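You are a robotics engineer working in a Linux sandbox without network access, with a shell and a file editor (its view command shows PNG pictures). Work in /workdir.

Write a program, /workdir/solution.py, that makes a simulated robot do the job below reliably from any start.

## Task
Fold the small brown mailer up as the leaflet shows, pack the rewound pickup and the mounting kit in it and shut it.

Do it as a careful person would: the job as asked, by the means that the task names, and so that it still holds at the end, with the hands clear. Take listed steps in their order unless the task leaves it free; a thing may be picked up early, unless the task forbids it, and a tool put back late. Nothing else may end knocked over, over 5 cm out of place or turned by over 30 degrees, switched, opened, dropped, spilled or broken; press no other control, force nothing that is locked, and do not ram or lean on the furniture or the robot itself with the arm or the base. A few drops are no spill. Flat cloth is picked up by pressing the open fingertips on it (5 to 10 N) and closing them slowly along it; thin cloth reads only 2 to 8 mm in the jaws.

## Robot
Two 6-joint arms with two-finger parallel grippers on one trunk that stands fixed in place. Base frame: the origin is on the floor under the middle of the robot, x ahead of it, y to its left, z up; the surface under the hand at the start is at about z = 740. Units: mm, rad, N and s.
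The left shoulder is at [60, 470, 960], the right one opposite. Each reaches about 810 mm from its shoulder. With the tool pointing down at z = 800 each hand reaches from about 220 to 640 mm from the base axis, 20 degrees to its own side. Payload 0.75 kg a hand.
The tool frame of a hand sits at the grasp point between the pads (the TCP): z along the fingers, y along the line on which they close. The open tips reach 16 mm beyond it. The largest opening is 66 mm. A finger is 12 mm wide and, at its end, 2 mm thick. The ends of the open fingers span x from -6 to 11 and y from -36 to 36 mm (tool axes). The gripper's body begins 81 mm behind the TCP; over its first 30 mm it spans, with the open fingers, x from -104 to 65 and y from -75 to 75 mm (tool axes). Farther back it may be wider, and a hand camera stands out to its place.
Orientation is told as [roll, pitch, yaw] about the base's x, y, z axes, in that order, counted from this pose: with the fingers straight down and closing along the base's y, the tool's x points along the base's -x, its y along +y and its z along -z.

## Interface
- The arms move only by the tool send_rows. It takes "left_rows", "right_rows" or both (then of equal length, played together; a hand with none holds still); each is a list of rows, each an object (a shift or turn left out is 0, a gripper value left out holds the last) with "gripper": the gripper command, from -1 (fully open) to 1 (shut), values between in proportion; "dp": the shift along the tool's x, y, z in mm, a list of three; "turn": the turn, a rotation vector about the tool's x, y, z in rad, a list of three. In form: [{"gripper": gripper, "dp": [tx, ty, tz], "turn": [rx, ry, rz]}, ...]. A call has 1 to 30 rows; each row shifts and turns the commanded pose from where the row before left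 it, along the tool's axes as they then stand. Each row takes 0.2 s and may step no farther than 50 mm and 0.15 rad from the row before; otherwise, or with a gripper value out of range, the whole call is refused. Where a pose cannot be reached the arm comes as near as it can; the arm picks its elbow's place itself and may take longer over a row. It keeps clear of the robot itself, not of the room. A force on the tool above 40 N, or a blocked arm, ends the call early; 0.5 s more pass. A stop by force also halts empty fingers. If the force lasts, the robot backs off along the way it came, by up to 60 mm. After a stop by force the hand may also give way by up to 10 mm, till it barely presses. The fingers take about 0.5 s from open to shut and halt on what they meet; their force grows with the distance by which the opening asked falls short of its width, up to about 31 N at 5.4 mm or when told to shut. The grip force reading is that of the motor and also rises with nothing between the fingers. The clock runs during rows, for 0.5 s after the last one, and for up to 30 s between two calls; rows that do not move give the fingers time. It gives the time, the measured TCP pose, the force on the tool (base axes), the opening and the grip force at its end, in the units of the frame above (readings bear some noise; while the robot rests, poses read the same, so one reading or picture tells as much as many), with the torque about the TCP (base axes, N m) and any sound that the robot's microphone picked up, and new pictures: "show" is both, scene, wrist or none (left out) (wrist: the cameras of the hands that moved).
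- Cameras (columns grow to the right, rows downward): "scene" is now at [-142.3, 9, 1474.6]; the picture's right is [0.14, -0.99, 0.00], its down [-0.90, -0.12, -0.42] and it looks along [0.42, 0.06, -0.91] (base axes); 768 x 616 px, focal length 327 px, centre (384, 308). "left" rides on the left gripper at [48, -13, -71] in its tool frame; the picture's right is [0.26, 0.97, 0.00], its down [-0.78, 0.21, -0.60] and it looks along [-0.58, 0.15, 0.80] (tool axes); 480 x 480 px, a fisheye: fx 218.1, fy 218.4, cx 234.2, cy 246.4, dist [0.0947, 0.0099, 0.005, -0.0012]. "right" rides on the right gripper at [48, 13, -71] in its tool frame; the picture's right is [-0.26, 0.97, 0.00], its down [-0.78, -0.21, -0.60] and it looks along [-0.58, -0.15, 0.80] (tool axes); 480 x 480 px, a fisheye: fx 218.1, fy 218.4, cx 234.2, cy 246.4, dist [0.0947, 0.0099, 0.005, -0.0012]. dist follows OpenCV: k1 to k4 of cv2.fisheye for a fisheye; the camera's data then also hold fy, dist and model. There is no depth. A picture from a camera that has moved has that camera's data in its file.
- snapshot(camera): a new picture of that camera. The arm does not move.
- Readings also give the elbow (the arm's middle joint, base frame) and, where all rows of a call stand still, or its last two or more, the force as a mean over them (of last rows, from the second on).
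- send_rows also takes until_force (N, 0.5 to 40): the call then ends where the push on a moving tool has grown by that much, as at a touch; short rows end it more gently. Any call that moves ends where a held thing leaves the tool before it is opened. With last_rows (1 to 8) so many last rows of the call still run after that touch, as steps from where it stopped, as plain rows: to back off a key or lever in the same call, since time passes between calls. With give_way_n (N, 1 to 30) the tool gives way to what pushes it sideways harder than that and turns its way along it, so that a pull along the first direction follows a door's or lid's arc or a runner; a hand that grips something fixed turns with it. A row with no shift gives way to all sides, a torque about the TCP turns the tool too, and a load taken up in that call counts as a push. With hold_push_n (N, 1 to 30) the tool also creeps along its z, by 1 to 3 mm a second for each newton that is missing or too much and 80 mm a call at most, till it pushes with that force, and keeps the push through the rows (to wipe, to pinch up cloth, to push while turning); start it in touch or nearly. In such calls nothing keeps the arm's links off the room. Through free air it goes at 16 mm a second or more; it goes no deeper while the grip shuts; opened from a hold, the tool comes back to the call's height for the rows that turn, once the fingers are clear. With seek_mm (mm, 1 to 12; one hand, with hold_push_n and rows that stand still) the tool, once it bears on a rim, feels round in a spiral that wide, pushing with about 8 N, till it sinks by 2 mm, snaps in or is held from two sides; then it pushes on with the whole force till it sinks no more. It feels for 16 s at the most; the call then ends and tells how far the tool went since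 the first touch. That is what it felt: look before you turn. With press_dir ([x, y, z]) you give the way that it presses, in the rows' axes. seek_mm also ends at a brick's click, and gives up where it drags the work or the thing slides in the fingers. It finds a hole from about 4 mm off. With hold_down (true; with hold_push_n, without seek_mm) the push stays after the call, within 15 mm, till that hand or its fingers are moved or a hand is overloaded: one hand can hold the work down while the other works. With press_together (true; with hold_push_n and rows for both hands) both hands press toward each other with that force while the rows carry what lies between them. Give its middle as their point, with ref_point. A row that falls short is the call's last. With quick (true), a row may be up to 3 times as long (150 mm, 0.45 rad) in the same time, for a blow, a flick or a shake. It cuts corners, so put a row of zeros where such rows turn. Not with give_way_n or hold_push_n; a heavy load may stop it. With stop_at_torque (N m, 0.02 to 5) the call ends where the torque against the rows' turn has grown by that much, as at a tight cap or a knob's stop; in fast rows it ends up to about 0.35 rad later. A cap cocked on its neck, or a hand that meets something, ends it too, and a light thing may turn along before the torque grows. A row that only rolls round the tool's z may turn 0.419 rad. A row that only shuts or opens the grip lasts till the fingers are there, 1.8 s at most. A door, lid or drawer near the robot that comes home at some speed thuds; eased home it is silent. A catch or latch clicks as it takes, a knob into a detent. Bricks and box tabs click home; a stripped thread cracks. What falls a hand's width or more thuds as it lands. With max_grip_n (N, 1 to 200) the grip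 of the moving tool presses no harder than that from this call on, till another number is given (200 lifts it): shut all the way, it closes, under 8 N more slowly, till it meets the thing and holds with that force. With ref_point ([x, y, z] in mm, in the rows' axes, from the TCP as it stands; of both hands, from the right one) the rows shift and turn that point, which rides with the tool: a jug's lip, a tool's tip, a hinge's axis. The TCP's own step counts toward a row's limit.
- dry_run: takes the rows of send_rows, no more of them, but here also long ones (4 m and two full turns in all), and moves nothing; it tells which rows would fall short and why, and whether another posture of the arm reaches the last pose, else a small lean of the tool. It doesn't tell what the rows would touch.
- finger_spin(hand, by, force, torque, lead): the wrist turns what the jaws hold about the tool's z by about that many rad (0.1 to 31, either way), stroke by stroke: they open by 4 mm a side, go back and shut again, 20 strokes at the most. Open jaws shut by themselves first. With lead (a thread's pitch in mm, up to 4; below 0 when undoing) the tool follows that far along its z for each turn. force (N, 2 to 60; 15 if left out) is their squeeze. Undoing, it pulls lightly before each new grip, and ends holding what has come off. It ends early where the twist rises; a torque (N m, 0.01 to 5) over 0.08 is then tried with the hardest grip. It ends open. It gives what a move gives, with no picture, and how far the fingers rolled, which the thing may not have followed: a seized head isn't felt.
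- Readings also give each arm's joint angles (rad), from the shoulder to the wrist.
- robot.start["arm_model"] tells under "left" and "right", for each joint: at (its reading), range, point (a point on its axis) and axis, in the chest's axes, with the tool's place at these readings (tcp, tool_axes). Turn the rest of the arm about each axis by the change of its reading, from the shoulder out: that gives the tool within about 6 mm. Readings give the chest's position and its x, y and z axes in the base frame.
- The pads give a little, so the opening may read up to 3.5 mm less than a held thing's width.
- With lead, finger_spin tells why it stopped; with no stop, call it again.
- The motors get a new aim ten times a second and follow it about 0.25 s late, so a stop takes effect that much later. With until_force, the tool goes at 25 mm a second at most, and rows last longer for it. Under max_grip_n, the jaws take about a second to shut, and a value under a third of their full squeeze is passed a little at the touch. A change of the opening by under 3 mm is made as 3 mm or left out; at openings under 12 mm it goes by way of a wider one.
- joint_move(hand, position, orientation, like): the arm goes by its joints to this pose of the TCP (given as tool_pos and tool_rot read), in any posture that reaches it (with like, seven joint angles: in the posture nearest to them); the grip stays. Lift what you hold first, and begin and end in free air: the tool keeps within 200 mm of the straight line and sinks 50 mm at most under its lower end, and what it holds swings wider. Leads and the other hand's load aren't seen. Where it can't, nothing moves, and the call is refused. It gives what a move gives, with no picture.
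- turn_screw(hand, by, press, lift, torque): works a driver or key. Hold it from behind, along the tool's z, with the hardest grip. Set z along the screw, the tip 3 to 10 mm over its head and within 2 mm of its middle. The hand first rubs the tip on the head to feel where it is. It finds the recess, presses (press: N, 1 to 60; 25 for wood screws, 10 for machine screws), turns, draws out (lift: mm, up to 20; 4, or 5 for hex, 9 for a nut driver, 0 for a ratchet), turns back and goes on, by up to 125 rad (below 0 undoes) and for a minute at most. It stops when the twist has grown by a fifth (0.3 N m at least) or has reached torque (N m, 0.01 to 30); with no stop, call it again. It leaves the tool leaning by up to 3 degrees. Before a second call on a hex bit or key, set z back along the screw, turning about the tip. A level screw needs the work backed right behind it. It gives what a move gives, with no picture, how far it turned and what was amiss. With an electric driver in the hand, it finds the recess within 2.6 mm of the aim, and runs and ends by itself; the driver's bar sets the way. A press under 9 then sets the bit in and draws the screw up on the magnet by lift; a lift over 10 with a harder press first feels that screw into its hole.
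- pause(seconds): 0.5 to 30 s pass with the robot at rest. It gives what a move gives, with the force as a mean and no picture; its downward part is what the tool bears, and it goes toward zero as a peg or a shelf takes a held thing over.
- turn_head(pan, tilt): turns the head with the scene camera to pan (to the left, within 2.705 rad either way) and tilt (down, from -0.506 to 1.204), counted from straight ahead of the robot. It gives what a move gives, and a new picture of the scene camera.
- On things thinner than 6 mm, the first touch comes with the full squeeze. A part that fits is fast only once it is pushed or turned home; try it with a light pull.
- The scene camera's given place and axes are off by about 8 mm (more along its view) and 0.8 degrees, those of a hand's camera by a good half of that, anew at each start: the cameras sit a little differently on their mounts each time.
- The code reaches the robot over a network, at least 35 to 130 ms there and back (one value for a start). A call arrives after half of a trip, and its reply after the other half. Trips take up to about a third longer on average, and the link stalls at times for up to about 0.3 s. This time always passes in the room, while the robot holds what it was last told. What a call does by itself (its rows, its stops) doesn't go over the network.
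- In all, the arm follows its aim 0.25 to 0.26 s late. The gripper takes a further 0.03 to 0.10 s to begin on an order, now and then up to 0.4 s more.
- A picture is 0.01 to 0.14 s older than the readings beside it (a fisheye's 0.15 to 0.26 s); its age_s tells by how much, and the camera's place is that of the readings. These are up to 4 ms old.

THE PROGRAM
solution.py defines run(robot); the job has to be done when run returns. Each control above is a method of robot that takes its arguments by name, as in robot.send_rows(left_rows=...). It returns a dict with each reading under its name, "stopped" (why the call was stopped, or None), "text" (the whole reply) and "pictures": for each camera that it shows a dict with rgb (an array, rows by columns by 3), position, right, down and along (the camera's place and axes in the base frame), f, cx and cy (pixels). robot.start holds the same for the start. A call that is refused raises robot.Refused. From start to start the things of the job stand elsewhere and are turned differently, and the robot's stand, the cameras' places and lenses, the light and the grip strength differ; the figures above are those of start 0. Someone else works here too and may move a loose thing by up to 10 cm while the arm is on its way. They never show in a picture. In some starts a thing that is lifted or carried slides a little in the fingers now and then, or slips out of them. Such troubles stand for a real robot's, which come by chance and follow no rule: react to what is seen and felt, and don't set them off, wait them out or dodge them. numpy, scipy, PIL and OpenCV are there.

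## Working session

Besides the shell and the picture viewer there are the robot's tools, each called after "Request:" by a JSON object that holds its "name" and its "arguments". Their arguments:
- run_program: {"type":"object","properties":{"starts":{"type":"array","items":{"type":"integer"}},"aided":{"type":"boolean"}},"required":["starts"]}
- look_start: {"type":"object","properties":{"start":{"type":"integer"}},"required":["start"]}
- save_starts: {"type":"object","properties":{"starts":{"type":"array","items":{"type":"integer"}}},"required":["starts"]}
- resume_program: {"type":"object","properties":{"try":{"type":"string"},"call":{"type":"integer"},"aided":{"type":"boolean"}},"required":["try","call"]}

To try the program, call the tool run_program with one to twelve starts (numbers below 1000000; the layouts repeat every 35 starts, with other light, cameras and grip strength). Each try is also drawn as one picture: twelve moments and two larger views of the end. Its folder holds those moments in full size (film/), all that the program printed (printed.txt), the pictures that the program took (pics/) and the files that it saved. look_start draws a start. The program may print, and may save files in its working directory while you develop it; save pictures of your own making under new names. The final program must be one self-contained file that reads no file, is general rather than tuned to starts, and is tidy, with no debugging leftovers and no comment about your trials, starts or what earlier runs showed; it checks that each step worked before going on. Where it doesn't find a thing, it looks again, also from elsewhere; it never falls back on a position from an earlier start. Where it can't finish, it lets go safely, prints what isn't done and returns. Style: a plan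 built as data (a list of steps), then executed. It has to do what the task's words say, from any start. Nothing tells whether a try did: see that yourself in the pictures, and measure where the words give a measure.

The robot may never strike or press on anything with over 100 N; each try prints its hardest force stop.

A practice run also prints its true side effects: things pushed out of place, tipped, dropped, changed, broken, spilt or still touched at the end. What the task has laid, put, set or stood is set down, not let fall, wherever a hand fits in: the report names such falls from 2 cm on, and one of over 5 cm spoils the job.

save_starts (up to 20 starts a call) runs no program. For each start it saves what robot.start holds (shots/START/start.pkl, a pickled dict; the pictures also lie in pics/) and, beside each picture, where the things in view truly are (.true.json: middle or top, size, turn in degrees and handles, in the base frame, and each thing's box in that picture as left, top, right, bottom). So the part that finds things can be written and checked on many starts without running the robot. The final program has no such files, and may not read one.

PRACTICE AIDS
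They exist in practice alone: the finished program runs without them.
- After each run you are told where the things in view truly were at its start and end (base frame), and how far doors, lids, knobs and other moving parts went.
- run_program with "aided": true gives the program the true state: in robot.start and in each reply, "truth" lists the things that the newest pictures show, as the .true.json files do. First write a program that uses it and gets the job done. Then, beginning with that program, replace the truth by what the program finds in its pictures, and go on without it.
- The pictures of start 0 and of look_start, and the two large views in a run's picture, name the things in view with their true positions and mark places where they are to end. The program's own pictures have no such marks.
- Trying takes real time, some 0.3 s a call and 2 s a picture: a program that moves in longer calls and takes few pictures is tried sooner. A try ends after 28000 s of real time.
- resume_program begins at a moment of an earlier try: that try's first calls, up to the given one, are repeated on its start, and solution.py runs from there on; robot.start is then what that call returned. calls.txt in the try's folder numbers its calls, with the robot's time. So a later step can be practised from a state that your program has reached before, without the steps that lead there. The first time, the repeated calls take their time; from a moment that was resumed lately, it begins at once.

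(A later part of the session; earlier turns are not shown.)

Request:
{"name": "run_program", "arguments": {"starts": [82,87,89,90,91,92,93,94,95,96,97,98], "aided": true}}

```text
start 82: the program ran to its end; ended at 1305 s after 736 calls; force stops 0; side effects: none; picture: runs/071_start82/film.png
truly, at the start (base frame, mm): small brown mailer middle [280.0, 304.0, 741.0], turned -90.0 degrees; rewound pickup middle [360.0, 23.0, 756.0], turned -174.0 degrees; small brown mailer inside top [284.0, 304.0, 743.0], turned -90.0 degrees; mounting kit middle [369.0, -58.0, 756.0], turned -174.0 degrees; small brown mailer right inner wall middle [280.0, 127.0, 741.0], turned to -0.0 degrees (shut 90.0, open 0.0); order board middle [365.0, -20.0, 744.0], turned -174.0 degrees; small brown mailer right wall top middle [280.0, 159.0, 741.0], turned to -0.0 degrees (shut 90.0, open 0.0); small brown mailer right outer wall middle [280.0, 191.0, 741.0], turned to -0.0 degrees (shut 90.0, open 0.0); small brown mailer right back ear middle [359.0, 202.0, 741.0], turned to 0.0 degrees (shut 90.0, open 0.0); small brown mailer right front ear middle [200.0, 202.0, 741.0], turned to -0.0 degrees (shut 90.0, open 0.0); small brown mailer left outer wall middle [281.0, 417.0, 741.0], turned to -0.0 degrees (shut 90.0, open 0.0); small brown mailer left back ear middle [360.0, 406.0, 741.0], turned to 0.0 degrees (shut 90.0, open 0.0); small brown mailer left wall top middle [281.0, 450.0, 741.0], turned to -0.0 degrees (shut 90.0, open 0.0); small brown mailer right lid wing middle [441.0, 210.0, 741.0], turned to 0.0 degrees (shut 90.0, open 0.0); small brown mailer back wall middle [362.0, 304.0, 741.0], turned to -0.0 degrees (shut 90.0, open 0.0);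 small brown mailer left front ear middle [201.0, 407.0, 741.0], turned to -0.0 degrees (shut 90.0, open 0.0)
truly, at the end (base frame, mm): small brown mailer inside top [394.0, 197.0, 743.0], turned -93.0 degrees; small brown mailer left wall top middle [394.0, 277.0, 801.0], turned to 83.2 degrees (shut 90.0, open 0.0); small brown mailer left outer wall middle [394.0, 281.0, 771.0], turned to 89.6 degrees (shut 90.0, open 0.0); small brown mailer left inner wall middle [394.0, 274.0, 773.0], turned to 96.1 degrees (shut 90.0, open 0.0); small brown mailer lid middle [390.0, 197.0, 798.0], turned to 91.5 degrees (shut 90.0, open 0.0); small brown mailer front wall middle [338.0, 200.0, 771.0], turned to 89.3 degrees (shut 90.0, open 0.0); small brown mailer right wall top middle [386.0, 117.0, 801.0], turned to 84.7 degrees (shut 90.0, open 0.0); small brown mailer right lid wing middle [387.0, 125.0, 777.0], turned to 89.0 degrees (shut 90.0, open 0.0); red band t-shirt middle [627.0, -273.0, 777.0], its own corners (two of the hem, then the upper outer ends) [[686.0, -247.0, 741.0], [636.0, -294.0, 741.0], [522.0, -261.0, 745.0], [601.0, -232.0, 741.0]], the middle of its top edge [615.0, -259.0, 816.0], 16% lying open; small brown mailer right inner wall middle [386.0, 121.0, 772.0], turned to 94.5 degrees (shut 90.0, open 0.0); small brown mailer right outer wall middle [385.0, 114.0, 771.0], turned to 89.5 degrees (shut 90.0, open 0.0)
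truly, parts that move: small brown mailer right inner wall turns from 90 (shut) to 0 (open) degrees: -0 at the start, -0 to 101 on the way, 94.5 at the end; small brown mailer right wall top turns from 90 (shut) to 0 (open) degrees: -0 at the start, -0.6 to 98.5 on the way, 84.7 at the end; small brown mailer right outer wall turns from 90 (shut) to 0 (open) degrees: -0 at the start, -5.1 to 90.5 on the way, 89.5 at the end; small brown mailer right back ear turns from 90 (shut) to 0 (open) degrees: 0 at the start, -27.7 to 147.9 on the way, 89.5 at the end; small brown mailer right front ear turns from 90 (shut) to 0 (open) degrees: -0 at the start, -29.9 to 139.7 on the way, 89.4 at the end; small brown mailer left outer wall turns from 90 (shut) to 0 (open) degrees: -0 at the start, -0 to 90.5 on the way, 89.6 at the end; small brown mailer left back ear turns from 90 (shut) to 0 (open) degrees: 0 at the start, -37 to 143.6 on the way, 89.5 at the end; small brown mailer left wall top turns from 90 (shut) to 0 (open) degrees: -0 at the start, -0.1 to 90.3 on the way, 83.2 at the end

start 87: the program ran to its end; ended at 964 s after 576 calls; force stops 0; side effects: parcel goods was pushed out of place; picture: runs/071_start87/film.png
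truly, at the start (base frame, mm): small brown mailer middle [395.0, 322.0, 741.0], turned -99.0 degrees; rewound pickup middle [420.0, -123.0, 756.0], turned -11.0 degrees; small brown mailer inside top [399.0, 322.0, 743.0], turned -99.0 degrees; mounting kit middle [436.0, -43.0, 756.0], turned -11.0 degrees; small brown mailer front wall middle [316.0, 334.0, 741.0], turned to 0.0 degrees (shut 90.0, open 0.0); small brown mailer left front ear middle [332.0, 435.0, 741.0], turned to -0.0 degrees (shut 90.0, open 0.0); small brown mailer left outer wall middle [412.0, 434.0, 741.0], turned to -0.0 degrees (shut 90.0, open 0.0); small brown mailer left wall top middle [417.0, 466.0, 741.0], turned to -0.0 degrees (shut 90.0, open 0.0); small brown mailer right front ear middle [301.0, 233.0, 741.0], turned to -0.0 degrees (shut 90.0, open 0.0); small brown mailer left inner wall middle [422.0, 498.0, 741.0], turned to -0.0 degrees (shut 90.0, open 0.0); small brown mailer back wall middle [476.0, 310.0, 741.0], turned to -0.0 degrees (shut 90.0, open 0.0); small brown mailer left back ear middle [489.0, 411.0, 741.0], turned to 0.0 degrees (shut 90.0, open 0.0); small brown mailer right outer wall middle [378.0, 210.0, 741.0], turned to -0.0 degrees (shut 90.0, open 0.0); small brown mailer right wall top middle [374.0, 178.0, 741.0], turned to -0.0 degrees (shut 90.0, open 0.0); small brown mailer right back ear middle [459.0, 209.0, 741.0], turned to 0.0 degrees (shut 90.0, open 0.0); small brown mailer lid middle [554.0, 298.0, 741.0], turned to -0.0 degrees (shut 90.0, open 0.0)
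truly, at the end (base frame, mm): small brown mailer middle [401.0, 44.0, 741.0], turned -89.0 degrees; rewound pickup middle [371.0, -403.0, 756.0], turned -11.0 degrees; small brown mailer inside top [405.0, 45.0, 743.0], turned -89.0 degrees; mounting kit middle [408.0, -316.0, 756.0], turned -25.0 degrees; small brown mailer right inner wall middle [404.0, -95.0, 817.0], turned to 8.5 degrees (shut 90.0, open 0.0); small brown mailer right lid wing middle [438.0, -38.0, 851.0], turned to 58.2 degrees (shut 90.0, open 0.0); small brown mailer right wall top middle [404.0, -78.0, 790.0], turned to 0.7 degrees (shut 90.0, open 0.0); small brown mailer left wall top middle [399.0, 125.0, 801.0], turned to 82.9 degrees (shut 90.0, open 0.0); small brown mailer left lid wing middle [452.0, 139.0, 851.0], turned to 1.3 degrees (shut 90.0, open 0.0); small brown mailer right outer wall middle [403.0, -58.0, 765.0], turned to 50.8 degrees (shut 90.0, open 0.0); small brown mailer right back ear middle [432.0, -36.0, 770.0], turned to 87.2 degrees (shut 90.0, open 0.0); small brown mailer left front ear middle [371.0, 124.0, 769.0], turned to 89.5 degrees (shut 90.0, open 0.0); small brown mailer right front ear middle [374.0, -37.0, 769.0], turned to 87.4 degrees (shut 90.0, open 0.0); small brown mailer left outer wall middle [399.0, 128.0, 771.0], turned to 89.6 degrees (shut 90.0, open 0.0); small brown mailer left inner wall middle [399.0, 121.0, 773.0], turned to 96.4 degrees (shut 90.0, open 0.0); small brown mailer left back ear middle [429.0, 125.0, 770.0], turned to 89.4 degrees (shut 90.0, open 0.0)
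truly, parts that move: small brown mailer front wall turns from 90 (shut) to 0 (open) degrees: 0 at the start, -0.1 to 146.8 on the way, 90.7 at the end; small brown mailer left front ear turns from 90 (shut) to 0 (open) degrees: -0 at the start, -39.2 to 143 on the way, 89.5 at the end; small brown mailer left outer wall turns from 90 (shut) to 0 (open) degrees: -0 at the start, -0 to 90.7 on the way, 89.6 at the end; small brown mailer left wall top turns from 90 (shut) to 0 (open) degrees: -0 at the start, -0.1 to 97.5 on the way, 82.9 at the end; small brown mailer right front ear turns from 90 (shut) to 0 (open) degrees: -0 at the start, -29.7 to 147.1 on the way, 87.4 at the end; small brown mailer left inner wall turns from 90 (shut) to 0 (open) degrees: -0 at the start, -0 to 109.7 on the way, 96.4 at the end; small brown mailer back wall turns from 90 (shut) to 0 (open) degrees: -0 at the start, -0 to 146.2 on the way, 89.1 at the end; small brown mailer left back ear turns from 90 (shut) to 0 (open) degrees: 0 at the start, -37.7 to 145.8 on the way, 89.4 at the end

start 89: the program ran to its end; ended at 1244 s after 712 calls; force stops 0; side effects: none; picture: runs/071_start89/film.png
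truly, at the start (base frame, mm): small brown mailer middle [438.0, 120.0, 741.0], turned -60.0 degrees; rewound pickup middle [441.0, -153.0, 756.0], turned 120.0 degrees; small brown mailer inside top [442.0, 122.0, 743.0], turned -60.0 degrees; mounting kit middle [370.0, -194.0, 756.0], turned 120.0 degrees; small brown mailer left outer wall middle [381.0, 218.0, 741.0], turned to -0.0 degrees (shut 90.0, open 0.0); small brown mailer left wall top middle [365.0, 246.0, 741.0], turned to -0.0 degrees (shut 90.0, open 0.0); small brown mailer left front ear middle [318.0, 169.0, 741.0], turned to -0.0 degrees (shut 90.0, open 0.0); small brown mailer left inner wall middle [349.0, 274.0, 741.0], turned to -0.0 degrees (shut 90.0, open 0.0); small brown mailer left back ear middle [456.0, 248.0, 741.0], turned to 0.0 degrees (shut 90.0, open 0.0); small brown mailer front wall middle [368.0, 79.0, 741.0], turned to 0.0 degrees (shut 90.0, open 0.0); order board middle [403.0, -175.0, 744.0], turned 120.0 degrees; small brown mailer back wall middle [508.0, 161.0, 741.0], turned to -0.0 degrees (shut 90.0, open 0.0); small brown mailer left lid wing middle [530.0, 281.0, 741.0], turned to 0.0 degrees (shut 90.0, open 0.0); small brown mailer lid middle [577.0, 200.0, 741.0], turned to -0.0 degrees (shut 90.0, open 0.0); small brown mailer right front ear middle [421.0, -9.0, 741.0], turned to -0.0 degrees (shut 90.0, open 0.0); small brown mailer right outer wall middle [495.0, 22.0, 741.0], turned to -0.0 degrees (shut 90.0, open 0.0)
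truly, at the end (base frame, mm): order board middle [408.0, -174.0, 744.0], turned 121.0 degrees; small brown mailer left wall top middle [378.0, 124.0, 801.0], turned to 82.7 degrees (shut 90.0, open 0.0); small brown mailer left outer wall middle [378.0, 127.0, 771.0], turned to 89.6 degrees (shut 90.0, open 0.0); small brown mailer left inner wall middle [378.0, 120.0, 773.0], turned to 96.6 degrees (shut 90.0, open 0.0)
truly, parts that move: small brown mailer left outer wall turns from 90 (shut) to 0 (open) degrees: -0 at the start, -0.1 to 90.9 on the way, 89.6 at the end; small brown mailer left wall top turns from 90 (shut) to 0 (open) degrees: -0 at the start, -0.1 to 90.7 on the way, 82.7 at the end; small brown mailer left front ear turns from 90 (shut) to 0 (open) degrees: -0 at the start, -38.7 to 140.4 on the way, 89.4 at the end; small brown mailer left inner wall turns from 90 (shut) to 0 (open) degrees: -0 at the start, -0 to 106.6 on the way, 96.6 at the end; small brown mailer left back ear turns from 90 (shut) to 0 (open) degrees: 0 at the start, -37 to 142.4 on the way, 89.5 at the end; small brown mailer front wall turns from 90 (shut) to 0 (open) degrees: 0 at the start, 0 to 146.4 on the way, 89.3 at the end; small brown mailer back wall turns from 90 (shut) to 0 (open) degrees: -0 at the start, -0 to 146 on the way, 91.1 at the end; small brown mailer left lid wing turns from 90 (shut) to 0 (open) degrees: 0 at the start, 0 to 154 on the way, 91.4 at the end

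start 90: the program ran to its end; ended at 1216 s after 695 calls; force stops 0; side effects: none; picture: runs/071_start90/film.png
truly, at the start (base frame, mm): small brown mailer middle [260.0, 135.0, 741.0], turned -98.0 degrees; rewound pickup middle [314.0, -129.0, 756.0], turned -54.0 degrees; small brown mailer inside top [264.0, 135.0, 743.0], turned -98.0 degrees; mounting kit middle [381.0, -82.0, 756.0], turned -54.0 degrees; order board middle [350.0, -104.0, 744.0], turned -54.0 degrees; small brown mailer right inner wall middle [234.0, -41.0, 741.0], turned to -0.0 degrees (shut 90.0, open 0.0); small brown mailer right back ear middle [324.0, 22.0, 741.0], turned to 0.0 degrees (shut 90.0, open 0.0); small brown mailer right wall top middle [239.0, -9.0, 741.0], turned to -0.0 degrees (shut 90.0, open 0.0); small brown mailer right lid wing middle [405.0, 19.0, 741.0], turned to 0.0 degrees (shut 90.0, open 0.0); small brown mailer left back ear middle [353.0, 225.0, 741.0], turned to 0.0 degrees (shut 90.0, open 0.0); small brown mailer left outer wall middle [276.0, 247.0, 741.0], turned to -0.0 degrees (shut 90.0, open 0.0); small brown mailer right outer wall middle [243.0, 23.0, 741.0], turned to -0.0 degrees (shut 90.0, open 0.0); small brown mailer left wall top middle [281.0, 279.0, 741.0], turned to -0.0 degrees (shut 90.0, open 0.0); small brown mailer left lid wing middle [432.0, 204.0, 741.0], turned to 0.0 degrees (shut 90.0, open 0.0); small brown mailer left inner wall middle [286.0, 311.0, 741.0], turned to -0.0 degrees (shut 90.0, open 0.0); small brown mailer back wall middle [340.0, 123.0, 741.0], turned to -0.0 degrees (shut 90.0, open 0.0)
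truly, at the end (base frame, mm): small brown mailer inside top [375.0, 115.0, 743.0], turned -91.0 degrees; small brown mailer left wall top middle [372.0, 195.0, 801.0], turned to 85.4 degrees (shut 90.0, open 0.0); small brown mailer left outer wall middle [372.0, 199.0, 771.0], turned to 89.5 degrees (shut 90.0, open 0.0); small brown mailer left inner wall middle [372.0, 192.0, 772.0], turned to 93.9 degrees (shut 90.0, open 0.0); red band t-shirt middle [627.0, -323.0, 777.0], its own corners (two of the hem, then the upper outer ends) [[686.0, -297.0, 741.0], [636.0, -344.0, 741.0], [521.0, -311.0, 745.0], [601.0, -282.0, 741.0]], the middle of its top edge [615.0, -309.0, 816.0], 16% lying open; small brown mailer lid middle [372.0, 115.0, 798.0], turned to 91.5 degrees (shut 90.0, open 0.0); small brown mailer front wall middle [319.0, 116.0, 771.0], turned to 89.3 degrees (shut 90.0, open 0.0); order board middle [352.0, -101.0, 744.0], turned -55.0 degrees
truly, parts that move: small brown mailer right inner wall turns from 90 (shut) to 0 (open) degrees: -0 at the start, -0 to 107.5 on the way, 96.7 at the end; small brown mailer right back ear turns from 90 (shut) to 0 (open) degrees: 0 at the start, -26.7 to 147.3 on the way, 89.5 at the end; small brown mailer right wall top turns from 90 (shut) to 0 (open) degrees: -0 at the start, -0.6 to 98.3 on the way, 82.5 at the end; small brown mailer right lid wing turns from 90 (shut) to 0 (open) degrees: 0 at the start, 0 to 154.9 on the way, 91.4 at the end; small brown mailer left back ear turns from 90 (shut) to 0 (open) degrees: 0 at the start, -37.6 to 140.7 on the way, 89.5 at the end; small brown mailer left outer wall turns from 90 (shut) to 0 (open) degrees: -0 at the start, -0 to 91.2 on the way, 89.5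 at the end; small brown mailer right outer wall turns from 90 (shut) to 0 (open) degrees: -0 at the start, -4.9 to 90.5 on the way, 89.6 at the end; small brown mailer left wall top turns from 90 (shut) to 0 (open) degrees: -0 at the start, -0 to 96.2 on the way, 85.4 at the end

start 91: the program ran to its end; ended at 1258 s after 682 calls; force stops 0; side effects: none; picture: runs/071_start91/film.png
truly, at the start (base frame, mm): small brown mailer middle [376.0, 239.0, 741.0], turned -105.0 degrees; rewound pickup middle [422.0, -69.0, 756.0], turned -110.0 degrees; small brown mailer inside top [380.0, 238.0, 743.0], turned -105.0 degrees; mounting kit middle [499.0, -97.0, 756.0], turned -110.0 degrees; small brown mailer left wall top middle [414.0, 379.0, 741.0], turned to -0.0 degrees (shut 90.0, open 0.0); small brown mailer left outer wall middle [405.0, 348.0, 741.0], turned to -0.0 degrees (shut 90.0, open 0.0); small brown mailer left inner wall middle [422.0, 410.0, 741.0], turned to -0.0 degrees (shut 90.0, open 0.0); small brown mailer left back ear middle [479.0, 317.0, 741.0], turned to 0.0 degrees (shut 90.0, open 0.0); small brown mailer left front ear middle [326.0, 358.0, 741.0], turned to -0.0 degrees (shut 90.0, open 0.0); small brown mailer right inner wall middle [330.0, 67.0, 741.0], turned to -0.0 degrees (shut 90.0, open 0.0); small brown mailer back wall middle [454.0, 217.0, 741.0], turned to -0.0 degrees (shut 90.0, open 0.0); small brown mailer front wall middle [298.0, 260.0, 741.0], turned to 0.0 degrees (shut 90.0, open 0.0); small brown mailer left lid wing middle [555.0, 287.0, 741.0], turned to 0.0 degrees (shut 90.0, open 0.0); small brown mailer right wall top middle [338.0, 98.0, 741.0], turned to -0.0 degrees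 (shut 90.0, open 0.0); order board middle [463.0, -84.0, 744.0], turned -110.0 degrees; small brown mailer lid middle [531.0, 197.0, 741.0], turned to -0.0 degrees (shut 90.0, open 0.0)
truly, at the end (base frame, mm): small brown mailer inside top [373.0, 134.0, 743.0], turned -92.0 degrees; small brown mailer left wall top middle [373.0, 214.0, 801.0], turned to 85.7 degrees (shut 90.0, open 0.0); small brown mailer left outer wall middle [373.0, 218.0, 771.0], turned to 89.5 degrees (shut 90.0, open 0.0); small brown mailer left inner wall middle [372.0, 210.0, 772.0], turned to 93.6 degrees (shut 90.0, open 0.0); small brown mailer left lid wing middle [373.0, 206.0, 777.0], turned to 89.9 degrees (shut 90.0, open 0.0); small brown mailer lid middle [370.0, 134.0, 798.0], turned to 91.5 degrees (shut 90.0, open 0.0); small brown mailer front wall middle [318.0, 136.0, 771.0], turned to 89.3 degrees (shut 90.0, open 0.0)
truly, parts that move: small brown mailer left wall top turns from 90 (shut) to 0 (open) degrees: -0 at the start, -0.1 to 97.4 on the way, 85.7 at the end; small brown mailer left outer wall turns from 90 (shut) to 0 (open) degrees: -0 at the start, -0 to 91.9 on the way, 89.5 at the end; small brown mailer left inner wall turns from 90 (shut) to 0 (open) degrees: -0 at the start, -0 to 102.4 on the way, 93.6 at the end; small brown mailer left back ear turns from 90 (shut) to 0 (open) degrees: 0 at the start, -38.8 to 143.4 on the way, 89.5 at the end; small brown mailer left front ear turns from 90 (shut) to 0 (open) degrees: -0 at the start, -39 to 141.3 on the way, 89.4 at the end; small brown mailer right inner wall turns from 90 (shut) to 0 (open) degrees: -0 at the start, -0 to 108.9 on the way, 97.7 at the end; small brown mailer back wall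 turns from 90 (shut) to 0 (open) degrees: -0 at the start, -0 to 146.4 on the way, 91.1 at the end; small brown mailer front wall turns from 90 (shut) to 0 (open) degrees: 0 at the start, 0 to 147.1 on the way, 89.3 at the end

start 92: the program ran to its end; ended at 1208 s after 672 calls; force stops 0; side effects: none; picture: runs/071_start92/film.png
truly, at the start (base frame, mm): small brown mailer middle [374.0, 113.0, 741.0], turned -72.0 degrees; rewound pickup middle [366.0, -168.0, 756.0], turned 143.0 degrees; small brown mailer inside top [377.0, 115.0, 743.0], turned -72.0 degrees; mounting kit middle [317.0, -233.0, 756.0], turned 143.0 degrees; order board middle [340.0, -203.0, 744.0], turned 143.0 degrees; small brown mailer front wall middle [297.0, 88.0, 741.0], turned to 0.0 degrees (shut 90.0, open 0.0); small brown mailer left front ear middle [266.0, 186.0, 741.0], turned to -0.0 degrees (shut 90.0, open 0.0); small brown mailer left outer wall middle [338.0, 221.0, 741.0], turned to -0.0 degrees (shut 90.0, open 0.0); small brown mailer right inner wall middle [429.0, -56.0, 741.0], turned to -0.0 degrees (shut 90.0, open 0.0); small brown mailer left wall top middle [328.0, 252.0, 741.0], turned to -0.0 degrees (shut 90.0, open 0.0); small brown mailer right wall top middle [419.0, -25.0, 741.0], turned to -0.0 degrees (shut 90.0, open 0.0); small brown mailer back wall middle [451.0, 139.0, 741.0], turned to -0.0 degrees (shut 90.0, open 0.0); small brown mailer left back ear middle [417.0, 235.0, 741.0], turned to 0.0 degrees (shut 90.0, open 0.0); small brown mailer left inner wall middle [318.0, 282.0, 741.0], turned to -0.0 degrees (shut 90.0, open 0.0); small brown mailer right front ear middle [330.0, -9.0, 741.0], turned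 to -0.0 degrees (shut 90.0, open 0.0); small brown mailer right outer wall middle [409.0, 6.0, 741.0], turned to -0.0 degrees (shut 90.0, open 0.0)
truly, at the end (base frame, mm): small brown mailer left wall top middle [488.0, 221.0, 801.0], turned to 81.6 degrees (shut 90.0, open 0.0); small brown mailer front wall middle [396.0, 196.0, 771.0], turned to 89.3 degrees (shut 90.0, open 0.0); order board middle [343.0, -202.0, 744.0], turned 144.0 degrees; small brown mailer left outer wall middle [490.0, 224.0, 771.0], turned to 89.6 degrees (shut 90.0, open 0.0); small brown mailer left inner wall middle [485.0, 218.0, 773.0], turned to 97.6 degrees (shut 90.0, open 0.0); small brown mailer lid middle [435.0, 161.0, 798.0], turned to 91.5 degrees (shut 90.0, open 0.0); red band t-shirt middle [677.0, -373.0, 777.0], its own corners (two of the hem, then the upper outer ends) [[736.0, -347.0, 741.0], [686.0, -394.0, 741.0], [572.0, -361.0, 745.0], [651.0, -332.0, 741.0]], the middle of its top edge [665.0, -359.0, 816.0], 16% lying open; small brown mailer right wall top middle [381.0, 101.0, 801.0], turned to 81.5 degrees (shut 90.0, open 0.0); small brown mailer right inner wall middle [384.0, 104.0, 773.0], turned to 97.7 degrees (shut 90.0, open 0.0); small brown mailer right outer wall middle [379.0, 99.0, 771.0], turned to 89.6 degrees (shut 90.0, open 0.0)
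truly, parts that move: small brown mailer front wall turns from 90 (shut) to 0 (open) degrees: 0 at the start, 0 to 146.8 on the way, 89.3 at the end; small brown mailer left front ear turns from 90 (shut) to 0 (open) degrees: -0 at the start, -38.7 to 140.7 on the way, 89.4 at the end; small brown mailer left outer wall turns from 90 (shut) to 0 (open) degrees: -0 at the start, -0 to 91 on the way, 89.6 at the end; small brown mailer right inner wall turns from 90 (shut) to 0 (open) degrees: -0 at the start, -0 to 100.5 on the way, 97.7 at the end; small brown mailer left wall top turns from 90 (shut) to 0 (open) degrees: -0 at the start, -0.1 to 97.6 on the way, 81.6 at the end; small brown mailer right wall top turns from 90 (shut) to 0 (open) degrees: -0 at the start, -0.5 to 98.8 on the way, 81.5 at the end; small brown mailer back wall turns from 90 (shut) to 0 (open) degrees: -0 at the start, -0 to 146.1 on the way, 91.2 at the end; small brown mailer left back ear turns from 90 (shut) to 0 (open) degrees: 0 at the start, -38.8 to 145.8 on the way, 89.5 at the end

start 93: the program ran to its end; ended at 1226 s after 698 calls; force stops 1, the hardest at 40 N; side effects: none; picture: runs/071_start93/film.png
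truly, at the start (base frame, mm): small brown mailer middle [334.0, 183.0, 741.0], turned -71.0 degrees; rewound pickup middle [379.0, -163.0, 756.0], turned 93.0 degrees; small brown mailer inside top [338.0, 184.0, 743.0], turned -71.0 degrees; mounting kit middle [297.0, -167.0, 756.0], turned 93.0 degrees; small brown mailer front wall middle [258.0, 157.0, 741.0], turned to 0.0 degrees (shut 90.0, open 0.0); small brown mailer back wall middle [411.0, 209.0, 741.0], turned to -0.0 degrees (shut 90.0, open 0.0); small brown mailer left front ear middle [226.0, 254.0, 741.0], turned to -0.0 degrees (shut 90.0, open 0.0); small brown mailer left outer wall middle [298.0, 290.0, 741.0], turned to -0.0 degrees (shut 90.0, open 0.0); order board middle [335.0, -165.0, 744.0], turned 93.0 degrees; small brown mailer right front ear middle [291.0, 60.0, 741.0], turned to -0.0 degrees (shut 90.0, open 0.0); small brown mailer right outer wall middle [370.0, 76.0, 741.0], turned to -0.0 degrees (shut 90.0, open 0.0); small brown mailer left wall top middle [288.0, 321.0, 741.0], turned to -0.0 degrees (shut 90.0, open 0.0); small brown mailer left back ear middle [377.0, 305.0, 741.0], turned to 0.0 degrees (shut 90.0, open 0.0); small brown mailer right back ear middle [442.0, 111.0, 741.0], turned to 0.0 degrees (shut 90.0, open 0.0); small brown mailer right wall top middle [381.0, 45.0, 741.0], turned to -0.0 degrees (shut 90.0, open 0.0); small brown mailer right inner wall middle [391.0, 14.0, 741.0], turned to -0.0 degrees (shut 90.0, open 0.0)
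truly, at the end (base frame, mm): red band t-shirt middle [627.0, -373.0, 777.0], its own corners (two of the hem, then the upper outer ends) [[686.0, -347.0, 741.0], [636.0, -394.0, 741.0], [522.0, -361.0, 745.0], [601.0, -332.0, 741.0]], the middle of its top edge [615.0, -359.0, 816.0], 16% lying open; order board middle [338.0, -164.0, 744.0], turned 93.0 degrees; small brown mailer left wall top middle [366.0, 132.0, 801.0], turned to 84.3 degrees (shut 90.0, open 0.0); small brown mailer left outer wall middle [367.0, 135.0, 771.0], turned to 89.6 degrees (shut 90.0, open 0.0); small brown mailer left inner wall middle [366.0, 128.0, 773.0], turned to 95.0 degrees (shut 90.0, open 0.0)
truly, parts that move: small brown mailer front wall turns from 90 (shut) to 0 (open) degrees: 0 at the start, 0 to 146.3 on the way, 89.3 at the end; small brown mailer back wall turns from 90 (shut) to 0 (open) degrees: -0 at the start, -0 to 146 on the way, 91.1 at the end; small brown mailer left front ear turns from 90 (shut) to 0 (open) degrees: -0 at the start, -38.4 to 154.6 on the way, 89.4 at the end; small brown mailer left outer wall turns from 90 (shut) to 0 (open) degrees: -0 at the start, -0.3 to 91.2 on the way, 89.6 at the end; small brown mailer right front ear turns from 90 (shut) to 0 (open) degrees: -0 at the start, -27.6 to 140.2 on the way, 89.4 at the end; small brown mailer right outer wall turns from 90 (shut) to 0 (open) degrees: -0 at the start, -3.8 to 90.6 on the way, 89.6 at the end; small brown mailer left wall top turns from 90 (shut) to 0 (open) degrees: -0 at the start, -0.5 to 97.9 on the way, 84.3 at the end; small brown mailer left back ear turns from 90 (shut) to 0 (open) degrees: 0 at the start, -37.4 to 145.1 on the way, 89.5 at the end

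start 94: the program ran to its end; ended at 1195 s after 691 calls; force stops 0; side effects: none; picture: runs/071_start94/film.png
truly, at the start (base frame, mm): small brown mailer middle [330.0, 216.0, 741.0], turned -84.0 degrees; rewound pickup middle [453.0, -176.0, 756.0], turned 123.0 degrees; small brown mailer inside top [334.0, 216.0, 743.0], turned -84.0 degrees; mounting kit middle [384.0, -221.0, 756.0], turned 123.0 degrees; small brown mailer back wall middle [410.0, 225.0, 741.0], turned to -0.0 degrees (shut 90.0, open 0.0); small brown mailer left outer wall middle [317.0, 328.0, 741.0], turned to -0.0 degrees (shut 90.0, open 0.0); small brown mailer front wall middle [250.0, 207.0, 741.0], turned to 0.0 degrees (shut 90.0, open 0.0); small brown mailer left back ear middle [398.0, 327.0, 741.0], turned to 0.0 degrees (shut 90.0, open 0.0); order board middle [416.0, -200.0, 744.0], turned 123.0 degrees; small brown mailer left front ear middle [240.0, 309.0, 741.0], turned to -0.0 degrees (shut 90.0, open 0.0); small brown mailer left wall top middle [314.0, 361.0, 741.0], turned to -0.0 degrees (shut 90.0, open 0.0); small brown mailer right outer wall middle [342.0, 104.0, 741.0], turned to -0.0 degrees (shut 90.0, open 0.0); small brown mailer right back ear middle [420.0, 123.0, 741.0], turned to 0.0 degrees (shut 90.0, open 0.0); small brown mailer lid middle [489.0, 234.0, 741.0], turned to -0.0 degrees (shut 90.0, open 0.0); small brown mailer right front ear middle [262.0, 106.0, 741.0], turned to -0.0 degrees (shut 90.0, open 0.0); small brown mailer right inner wall middle [349.0, 39.0, 741.0], turned to -0.0 degrees (shut 90.0, open 0.0)
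truly, at the end (base frame, mm): order board middle [419.0, -198.0, 744.0], turned 124.0 degrees; red band t-shirt middle [677.0, -373.0, 777.0], its own corners (two of the hem, then the upper outer ends) [[736.0, -347.0, 741.0], [686.0, -394.0, 741.0], [572.0, -361.0, 745.0], [651.0, -332.0, 741.0]], the middle of its top edge [665.0, -359.0, 816.0], 16% lying open; small brown mailer left wall top middle [361.0, 93.0, 801.0], turned to 82.3 degrees (shut 90.0, open 0.0); small brown mailer left outer wall middle [361.0, 96.0, 771.0], turned to 89.6 degrees (shut 90.0, open 0.0); small brown mailer left inner wall middle [361.0, 89.0, 773.0], turned to 97.0 degrees (shut 90.0, open 0.0); small brown mailer right wall top middle [355.0, -67.0, 801.0], turned to 81.5 degrees (shut 90.0, open 0.0)
truly, parts that move: small brown mailer back wall turns from 90 (shut) to 0 (open) degrees: -0 at the start, -0 to 146 on the way, 91.2 at the end; small brown mailer left outer wall turns from 90 (shut) to 0 (open) degrees: -0 at the start, -0 to 90.8 on the way, 89.6 at the end; small brown mailer front wall turns from 90 (shut) to 0 (open) degrees: 0 at the start, 0 to 146.7 on the way, 89.3 at the end; small brown mailer left back ear turns from 90 (shut) to 0 (open) degrees: 0 at the start, -37.7 to 146.6 on the way, 89.5 at the end; small brown mailer left front ear turns from 90 (shut) to 0 (open) degrees: -0 at the start, -39.1 to 142.9 on the way, 89.4 at the end; small brown mailer left wall top turns from 90 (shut) to 0 (open) degrees: -0 at the start, -0.1 to 97.8 on the way, 82.3 at the end; small brown mailer right outer wall turns from 90 (shut) to 0 (open) degrees: -0 at the start, -2.5 to 90.7 on the way, 89.6 at the end; small brown mailer right back ear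 turns from 90 (shut) to 0 (open) degrees: 0 at the start, -26.4 to 147.7 on the way, 89.5 at the end

start 95: the program ran to its end; ended at 1028 s after 590 calls; force stops 0; side effects: parcel goods was pushed out of place; rewound pickup was dropped, not set down; rewound pickup was let fall 6 cm into its place; picture: runs/071_start95/film.png
truly, at the start (base frame, mm): small brown mailer middle [305.0, 223.0, 741.0], turned -82.0 degrees; rewound pickup middle [482.0, -109.0, 756.0], turned 73.0 degrees; small brown mailer inside top [309.0, 224.0, 743.0], turned -82.0 degrees; mounting kit middle [403.0, -85.0, 756.0], turned 73.0 degrees; small brown mailer left back ear middle [369.0, 336.0, 741.0], turned to 0.0 degrees (shut 90.0, open 0.0); small brown mailer back wall middle [385.0, 235.0, 741.0], turned to -0.0 degrees (shut 90.0, open 0.0); small brown mailer left lid wing middle [451.0, 338.0, 741.0], turned to 0.0 degrees (shut 90.0, open 0.0); small brown mailer lid middle [464.0, 246.0, 741.0], turned to -0.0 degrees (shut 90.0, open 0.0); small brown mailer left outer wall middle [289.0, 335.0, 741.0], turned to -0.0 degrees (shut 90.0, open 0.0); small brown mailer left wall top middle [284.0, 368.0, 741.0], turned to -0.0 degrees (shut 90.0, open 0.0); small brown mailer tuck flap middle [539.0, 257.0, 741.0], turned to -0.0 degrees (shut 90.0, open 0.0); small brown mailer right back ear middle [398.0, 133.0, 741.0], turned to 0.0 degrees (shut 90.0, open 0.0); small brown mailer left inner wall middle [280.0, 399.0, 741.0], turned to -0.0 degrees (shut 90.0, open 0.0); small brown mailer right lid wing middle [477.0, 153.0, 741.0], turned to 0.0 degrees (shut 90.0, open 0.0); small brown mailer left front ear middle [212.0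, 313.0, 741.0], turned to -0.0 degrees (shut 90.0, open 0.0); small brown mailer front wall middle [225.0, 212.0, 741.0], turned to 0.0 degrees (shut 90.0, open 0.0)
truly, at the end (base frame, mm): small brown mailer middle [386.0, 7.0, 741.0], turned -90.0 degrees; rewound pickup middle [469.0, -209.0, 748.0], turned 102.0 degrees; small brown mailer inside top [390.0, 7.0, 743.0], turned -90.0 degrees; mounting kit middle [367.0, -321.0, 756.0], turned 74.0 degrees; order board middle [403.0, -332.0, 744.0], turned 74.0 degrees; small brown mailer right lid wing middle [419.0, -65.0, 851.0], turned to 89.8 degrees (shut 90.0, open 0.0); small brown mailer right wall top middle [387.0, -73.0, 801.0], turned to 79.7 degrees (shut 90.0, open 0.0); small brown mailer right outer wall middle [387.0, -77.0, 771.0], turned to 89.6 degrees (shut 90.0, open 0.0); small brown mailer right inner wall middle [387.0, -69.0, 773.0], turned to 99.5 degrees (shut 90.0, open 0.0); red band t-shirt middle [677.0, -323.0, 777.0], its own corners (two of the hem, then the upper outer ends) [[736.0, -297.0, 741.0], [686.0, -344.0, 741.0], [572.0, -311.0, 745.0], [651.0, -282.0, 741.0]], the middle of its top edge [665.0, -309.0, 816.0], 16% lying open; small brown mailer tuck flap middle [443.0, 7.0, 926.0], turned to 0.0 degrees (shut 90.0, open 0.0); small brown mailer lid middle [440.0, 7.0, 850.0], turned to -1.4 degrees (shut 90.0, open 0.0); small brown mailer back wall middle [438.0, 7.0, 771.0], turned to 89.3 degrees (shut 90.0, open 0.0); small brown mailer front wall middle [335.0, 7.0, 771.0], turned to 90.3 degrees (shut 90.0, open 0.0); small brown mailer left lid wing middle [440.0, 101.0, 851.0], turned to 1.4 degrees (shut 90.0, open 0.0); small brown mailer left wall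 top middle [386.0, 87.0, 801.0], turned to 81.7 degrees (shut 90.0, open 0.0)
truly, parts that move: small brown mailer left back ear turns from 90 (shut) to 0 (open) degrees: 0 at the start, -37.6 to 143.8 on the way, 89.4 at the end; small brown mailer back wall turns from 90 (shut) to 0 (open) degrees: -0 at the start, -0 to 146.1 on the way, 89.3 at the end; small brown mailer left lid wing turns from 90 (shut) to 0 (open) degrees: 0 at the start, 0 to 6.7 on the way, 1.4 at the end; small brown mailer lid turns from 90 (shut) to 0 (open) degrees: -0 at the start, -2.8 to 3.9 on the way, -1.4 at the end; small brown mailer left outer wall turns from 90 (shut) to 0 (open) degrees: -0 at the start, -0 to 91 on the way, 89.6 at the end; small brown mailer left wall top turns from 90 (shut) to 0 (open) degrees: -0 at the start, -0 to 95.5 on the way, 81.7 at the end; small brown mailer tuck flap turns from 90 (shut) to 0 (open) degrees: -0 at the start, -0 to -0 on the way, 0 at the end; small brown mailer right back ear turns from 90 (shut) to 0 (open) degrees: 0 at the start, -26.8 to 150.1 on the way, 89.4 at the end

start 96: the program ran to its end; ended at 1177 s after 658 calls; force stops 0; side effects: none; picture: runs/071_start96/film.png
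truly, at the start (base frame, mm): small brown mailer middle [479.0, 239.0, 741.0], turned -77.0 degrees; rewound pickup middle [455.0, -85.0, 756.0], turned 139.0 degrees; small brown mailer inside top [483.0, 240.0, 743.0], turned -77.0 degrees; mounting kit middle [402.0, -147.0, 756.0], turned 139.0 degrees; small brown mailer left front ear middle [378.0, 321.0, 741.0], turned to -0.0 degrees (shut 90.0, open 0.0); small brown mailer front wall middle [400.0, 221.0, 741.0], turned to 0.0 degrees (shut 90.0, open 0.0); small brown mailer left outer wall middle [453.0, 349.0, 741.0], turned to -0.0 degrees (shut 90.0, open 0.0); small brown mailer left wall top middle [445.0, 381.0, 741.0], turned to -0.0 degrees (shut 90.0, open 0.0); small brown mailer left inner wall middle [438.0, 412.0, 741.0], turned to -0.0 degrees (shut 90.0, open 0.0); small brown mailer left back ear middle [533.0, 357.0, 741.0], turned to 0.0 degrees (shut 90.0, open 0.0); small brown mailer back wall middle [558.0, 258.0, 741.0], turned to -0.0 degrees (shut 90.0, open 0.0); small brown mailer right front ear middle [425.0, 121.0, 741.0], turned to -0.0 degrees (shut 90.0, open 0.0); small brown mailer right outer wall middle [504.0, 129.0, 741.0], turned to -0.0 degrees (shut 90.0, open 0.0); small brown mailer right wall top middle [512.0, 97.0, 741.0], turned to -0.0 degrees (shut 90.0, open 0.0); small brown mailer right back ear middle [580.0, 157.0, 741.0], turned to 0.0 degrees (shut 90.0, open 0.0); small brown mailer left lid wing middle [614.0, 367.0, 741.0], turned to 0.0 degrees (shut 90.0, open 0.0)
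truly, at the end (base frame, mm): small brown mailer inside top [365.0, 98.0, 743.0], turned -90.0 degrees; small brown mailer left wall top middle [360.0, 178.0, 801.0], turned to 85.7 degrees (shut 90.0, open 0.0); small brown mailer left outer wall middle [360.0, 182.0, 771.0], turned to 89.5 degrees (shut 90.0, open 0.0); small brown mailer left inner wall middle [360.0, 175.0, 772.0], turned to 93.6 degrees (shut 90.0, open 0.0); small brown mailer lid middle [361.0, 98.0, 798.0], turned to 91.5 degrees (shut 90.0, open 0.0); order board middle [431.0, -117.0, 744.0], turned 139.0 degrees; small brown mailer front wall middle [309.0, 98.0, 771.0], turned to 89.3 degrees (shut 90.0, open 0.0)
truly, parts that move: small brown mailer left front ear turns from 90 (shut) to 0 (open) degrees: -0 at the start, -38.8 to 139.8 on the way, 89.4 at the end; small brown mailer front wall turns from 90 (shut) to 0 (open) degrees: 0 at the start, 0 to 146.8 on the way, 89.3 at the end; small brown mailer left outer wall turns from 90 (shut) to 0 (open) degrees: -0 at the start, -0.1 to 91.3 on the way, 89.5 at the end; small brown mailer left wall top turns from 90 (shut) to 0 (open) degrees: -0 at the start, -0.1 to 97.2 on the way, 85.7 at the end; small brown mailer left inner wall turns from 90 (shut) to 0 (open) degrees: -0 at the start, -0 to 109.2 on the way, 93.6 at the end; small brown mailer left back ear turns from 90 (shut) to 0 (open) degrees: 0 at the start, -38.1 to 146.4 on the way, 89.5 at the end; small brown mailer back wall turns from 90 (shut) to 0 (open) degrees: -0 at the start, -0 to 145.9 on the way, 91.1 at the end; small brown mailer right front ear turns from 90 (shut) to 0 (open) degrees: -0 at the start, -29.4 to 142.7 on the way, 89.4 at the end

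start 97: the program ran to its end; ended at 1155 s after 633 calls; force stops 0; side effects: none; picture: runs/071_start97/film.png
truly, at the start (base frame, mm): small brown mailer middle [404.0, 157.0, 741.0], turned -89.0 degrees; rewound pickup middle [426.0, -173.0, 756.0], turned -144.0 degrees; small brown mailer inside top [408.0, 157.0, 743.0], turned -89.0 degrees; mounting kit middle [474.0, -240.0, 756.0], turned -144.0 degrees; small brown mailer front wall middle [323.0, 155.0, 741.0], turned to 0.0 degrees (shut 90.0, open 0.0); small brown mailer left outer wall middle [401.0, 270.0, 741.0], turned to -0.0 degrees (shut 90.0, open 0.0); small brown mailer left front ear middle [322.0, 257.0, 741.0], turned to -0.0 degrees (shut 90.0, open 0.0); small brown mailer right inner wall middle [409.0, -21.0, 741.0], turned to -0.0 degrees (shut 90.0, open 0.0); small brown mailer back wall middle [485.0, 159.0, 741.0], turned to -0.0 degrees (shut 90.0, open 0.0); small brown mailer left wall top middle [400.0, 303.0, 741.0], turned to -0.0 degrees (shut 90.0, open 0.0); small brown mailer right wall top middle [408.0, 11.0, 741.0], turned to -0.0 degrees (shut 90.0, open 0.0); small brown mailer left back ear middle [481.0, 261.0, 741.0], turned to 0.0 degrees (shut 90.0, open 0.0); small brown mailer right front ear middle [327.0, 52.0, 741.0], turned to -0.0 degrees (shut 90.0, open 0.0); small brown mailer right outer wall middle [407.0, 44.0, 741.0], turned to -0.0 degrees (shut 90.0, open 0.0); small brown mailer left inner wall middle [399.0, 335.0, 741.0], turned to -0.0 degrees (shut 90.0, open 0.0); order board middle [452.0, -209.0, 744.0], turned -144.0 degrees
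truly, at the end (base frame, mm): order board middle [456.0, -209.0, 744.0], turned -144.0 degrees; small brown mailer left wall top middle [364.0, 99.0, 801.0], turned to 83.8 degrees (shut 90.0, open 0.0); small brown mailer left outer wall middle [364.0, 102.0, 771.0], turned to 89.6 degrees (shut 90.0, open 0.0); small brown mailer left inner wall middle [364.0, 95.0, 773.0], turned to 95.5 degrees (shut 90.0, open 0.0); red band t-shirt middle [727.0, -423.0, 777.0], its own corners (two of the hem, then the upper outer ends) [[786.0, -397.0, 741.0], [736.0, -444.0, 741.0], [622.0, -411.0, 745.0], [701.0, -382.0, 741.0]], the middle of its top edge [715.0, -409.0, 816.0], 16% lying open; small brown mailer right wall top middle [362.0, -61.0, 801.0], turned to 82.2 degrees (shut 90.0, open 0.0)
truly, parts that move: small brown mailer front wall turns from 90 (shut) to 0 (open) degrees: 0 at the start, 0 to 147 on the way, 89.2 at the end; small brown mailer left outer wall turns from 90 (shut) to 0 (open) degrees: -0 at the start, -0 to 91.1 on the way, 89.6 at the end; small brown mailer left front ear turns from 90 (shut) to 0 (open) degrees: -0 at the start, -38.9 to 141.7 on the way, 89.4 at the end; small brown mailer right inner wall turns from 90 (shut) to 0 (open) degrees: -0 at the start, -0 to 103.7 on the way, 97 at the end; small brown mailer back wall turns from 90 (shut) to 0 (open) degrees: -0 at the start, -0 to 146.4 on the way, 91.2 at the end; small brown mailer left wall top turns from 90 (shut) to 0 (open) degrees: -0 at the start, -0 to 96.5 on the way, 83.8 at the end; small brown mailer right wall top turns from 90 (shut) to 0 (open) degrees: -0 at the start, -0.4 to 96.6 on the way, 82.2 at the end; small brown mailer left back ear turns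 from 90 (shut) to 0 (open) degrees: 0 at the start, -39.6 to 147.6 on the way, 89.5 at the end

start 98: the program ran to its end; ended at 1174 s after 667 calls; force stops 0; side effects: none; picture: runs/071_start98/film.png
truly, at the start (base frame, mm): small brown mailer middle [328.0, 201.0, 741.0], turned -55.0 degrees; rewound pickup middle [407.0, -201.0, 756.0], turned -33.0 degrees; small brown mailer inside top [331.0, 203.0, 743.0], turned -55.0 degrees; mounting kit middle [451.0, -132.0, 756.0], turned -33.0 degrees; order board middle [431.0, -164.0, 744.0], turned -33.0 degrees; small brown mailer right front ear middle [322.0, 71.0, 741.0], turned to -0.0 degrees (shut 90.0, open 0.0); small brown mailer right inner wall middle [431.0, 56.0, 741.0], turned to -0.0 degrees (shut 90.0, open 0.0); small brown mailer front wall middle [262.0, 155.0, 741.0], turned to 0.0 degrees (shut 90.0, open 0.0); small brown mailer right wall top middle [412.0, 82.0, 741.0], turned to -0.0 degrees (shut 90.0, open 0.0); small brown mailer right outer wall middle [393.0, 109.0, 741.0], turned to -0.0 degrees (shut 90.0, open 0.0); small brown mailer back wall middle [394.0, 248.0, 741.0], turned to -0.0 degrees (shut 90.0, open 0.0); small brown mailer left front ear middle [204.0, 239.0, 741.0], turned to -0.0 degrees (shut 90.0, open 0.0); small brown mailer right back ear middle [452.0, 163.0, 741.0], turned to 0.0 degrees (shut 90.0, open 0.0); small brown mailer left outer wall middle [263.0, 293.0, 741.0], turned to -0.0 degrees (shut 90.0, open 0.0); small brown mailer left back ear middle [334.0, 331.0, 741.0], turned to 0.0 degrees (shut 90.0, open 0.0); small brown mailer left wall top middle [244.0, 320.0, 741.0], turned to -0.0 degrees (shut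 90.0, open 0.0)
truly, at the end (base frame, mm): small brown mailer left wall top middle [369.0, 133.0, 801.0], turned to 82.9 degrees (shut 90.0, open 0.0); order board middle [437.0, -164.0, 744.0], turned -32.0 degrees; small brown mailer left outer wall middle [369.0, 136.0, 771.0], turned to 89.6 degrees (shut 90.0, open 0.0); red band t-shirt middle [677.0, -373.0, 777.0], its own corners (two of the hem, then the upper outer ends) [[736.0, -347.0, 741.0], [686.0, -394.0, 741.0], [572.0, -361.0, 745.0], [651.0, -332.0, 741.0]], the middle of its top edge [665.0, -359.0, 816.0], 16% lying open; small brown mailer left inner wall middle [369.0, 129.0, 773.0], turned to 96.4 degrees (shut 90.0, open 0.0)
truly, parts that move: small brown mailer right front ear turns from 90 (shut) to 0 (open) degrees: -0 at the start, -30 to 140.5 on the way, 89.4 at the end; small brown mailer right inner wall turns from 90 (shut) to 0 (open) degrees: -0 at the start, -0 to 105.7 on the way, 96.3 at the end; small brown mailer front wall turns from 90 (shut) to 0 (open) degrees: 0 at the start, 0 to 147 on the way, 89.3 at the end; small brown mailer right wall top turns from 90 (shut) to 0 (open) degrees: -0 at the start, -0.3 to 98.3 on the way, 82.9 at the end; small brown mailer right outer wall turns from 90 (shut) to 0 (open) degrees: -0 at the start, -8.7 to 90.5 on the way, 89.6 at the end; small brown mailer back wall turns from 90 (shut) to 0 (open) degrees: -0 at the start, -0 to 146.1 on the way, 91.1 at the end; small brown mailer left front ear turns from 90 (shut) to 0 (open) degrees: -0 at the start, -38.5 to 140.5 on the way, 89.4 at the end; small brown mailer right back ear turns from 90 (shut) to 0 (open) degrees: 0 at the start, -27 to 147.4 on the way, 89.5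 at the end
```

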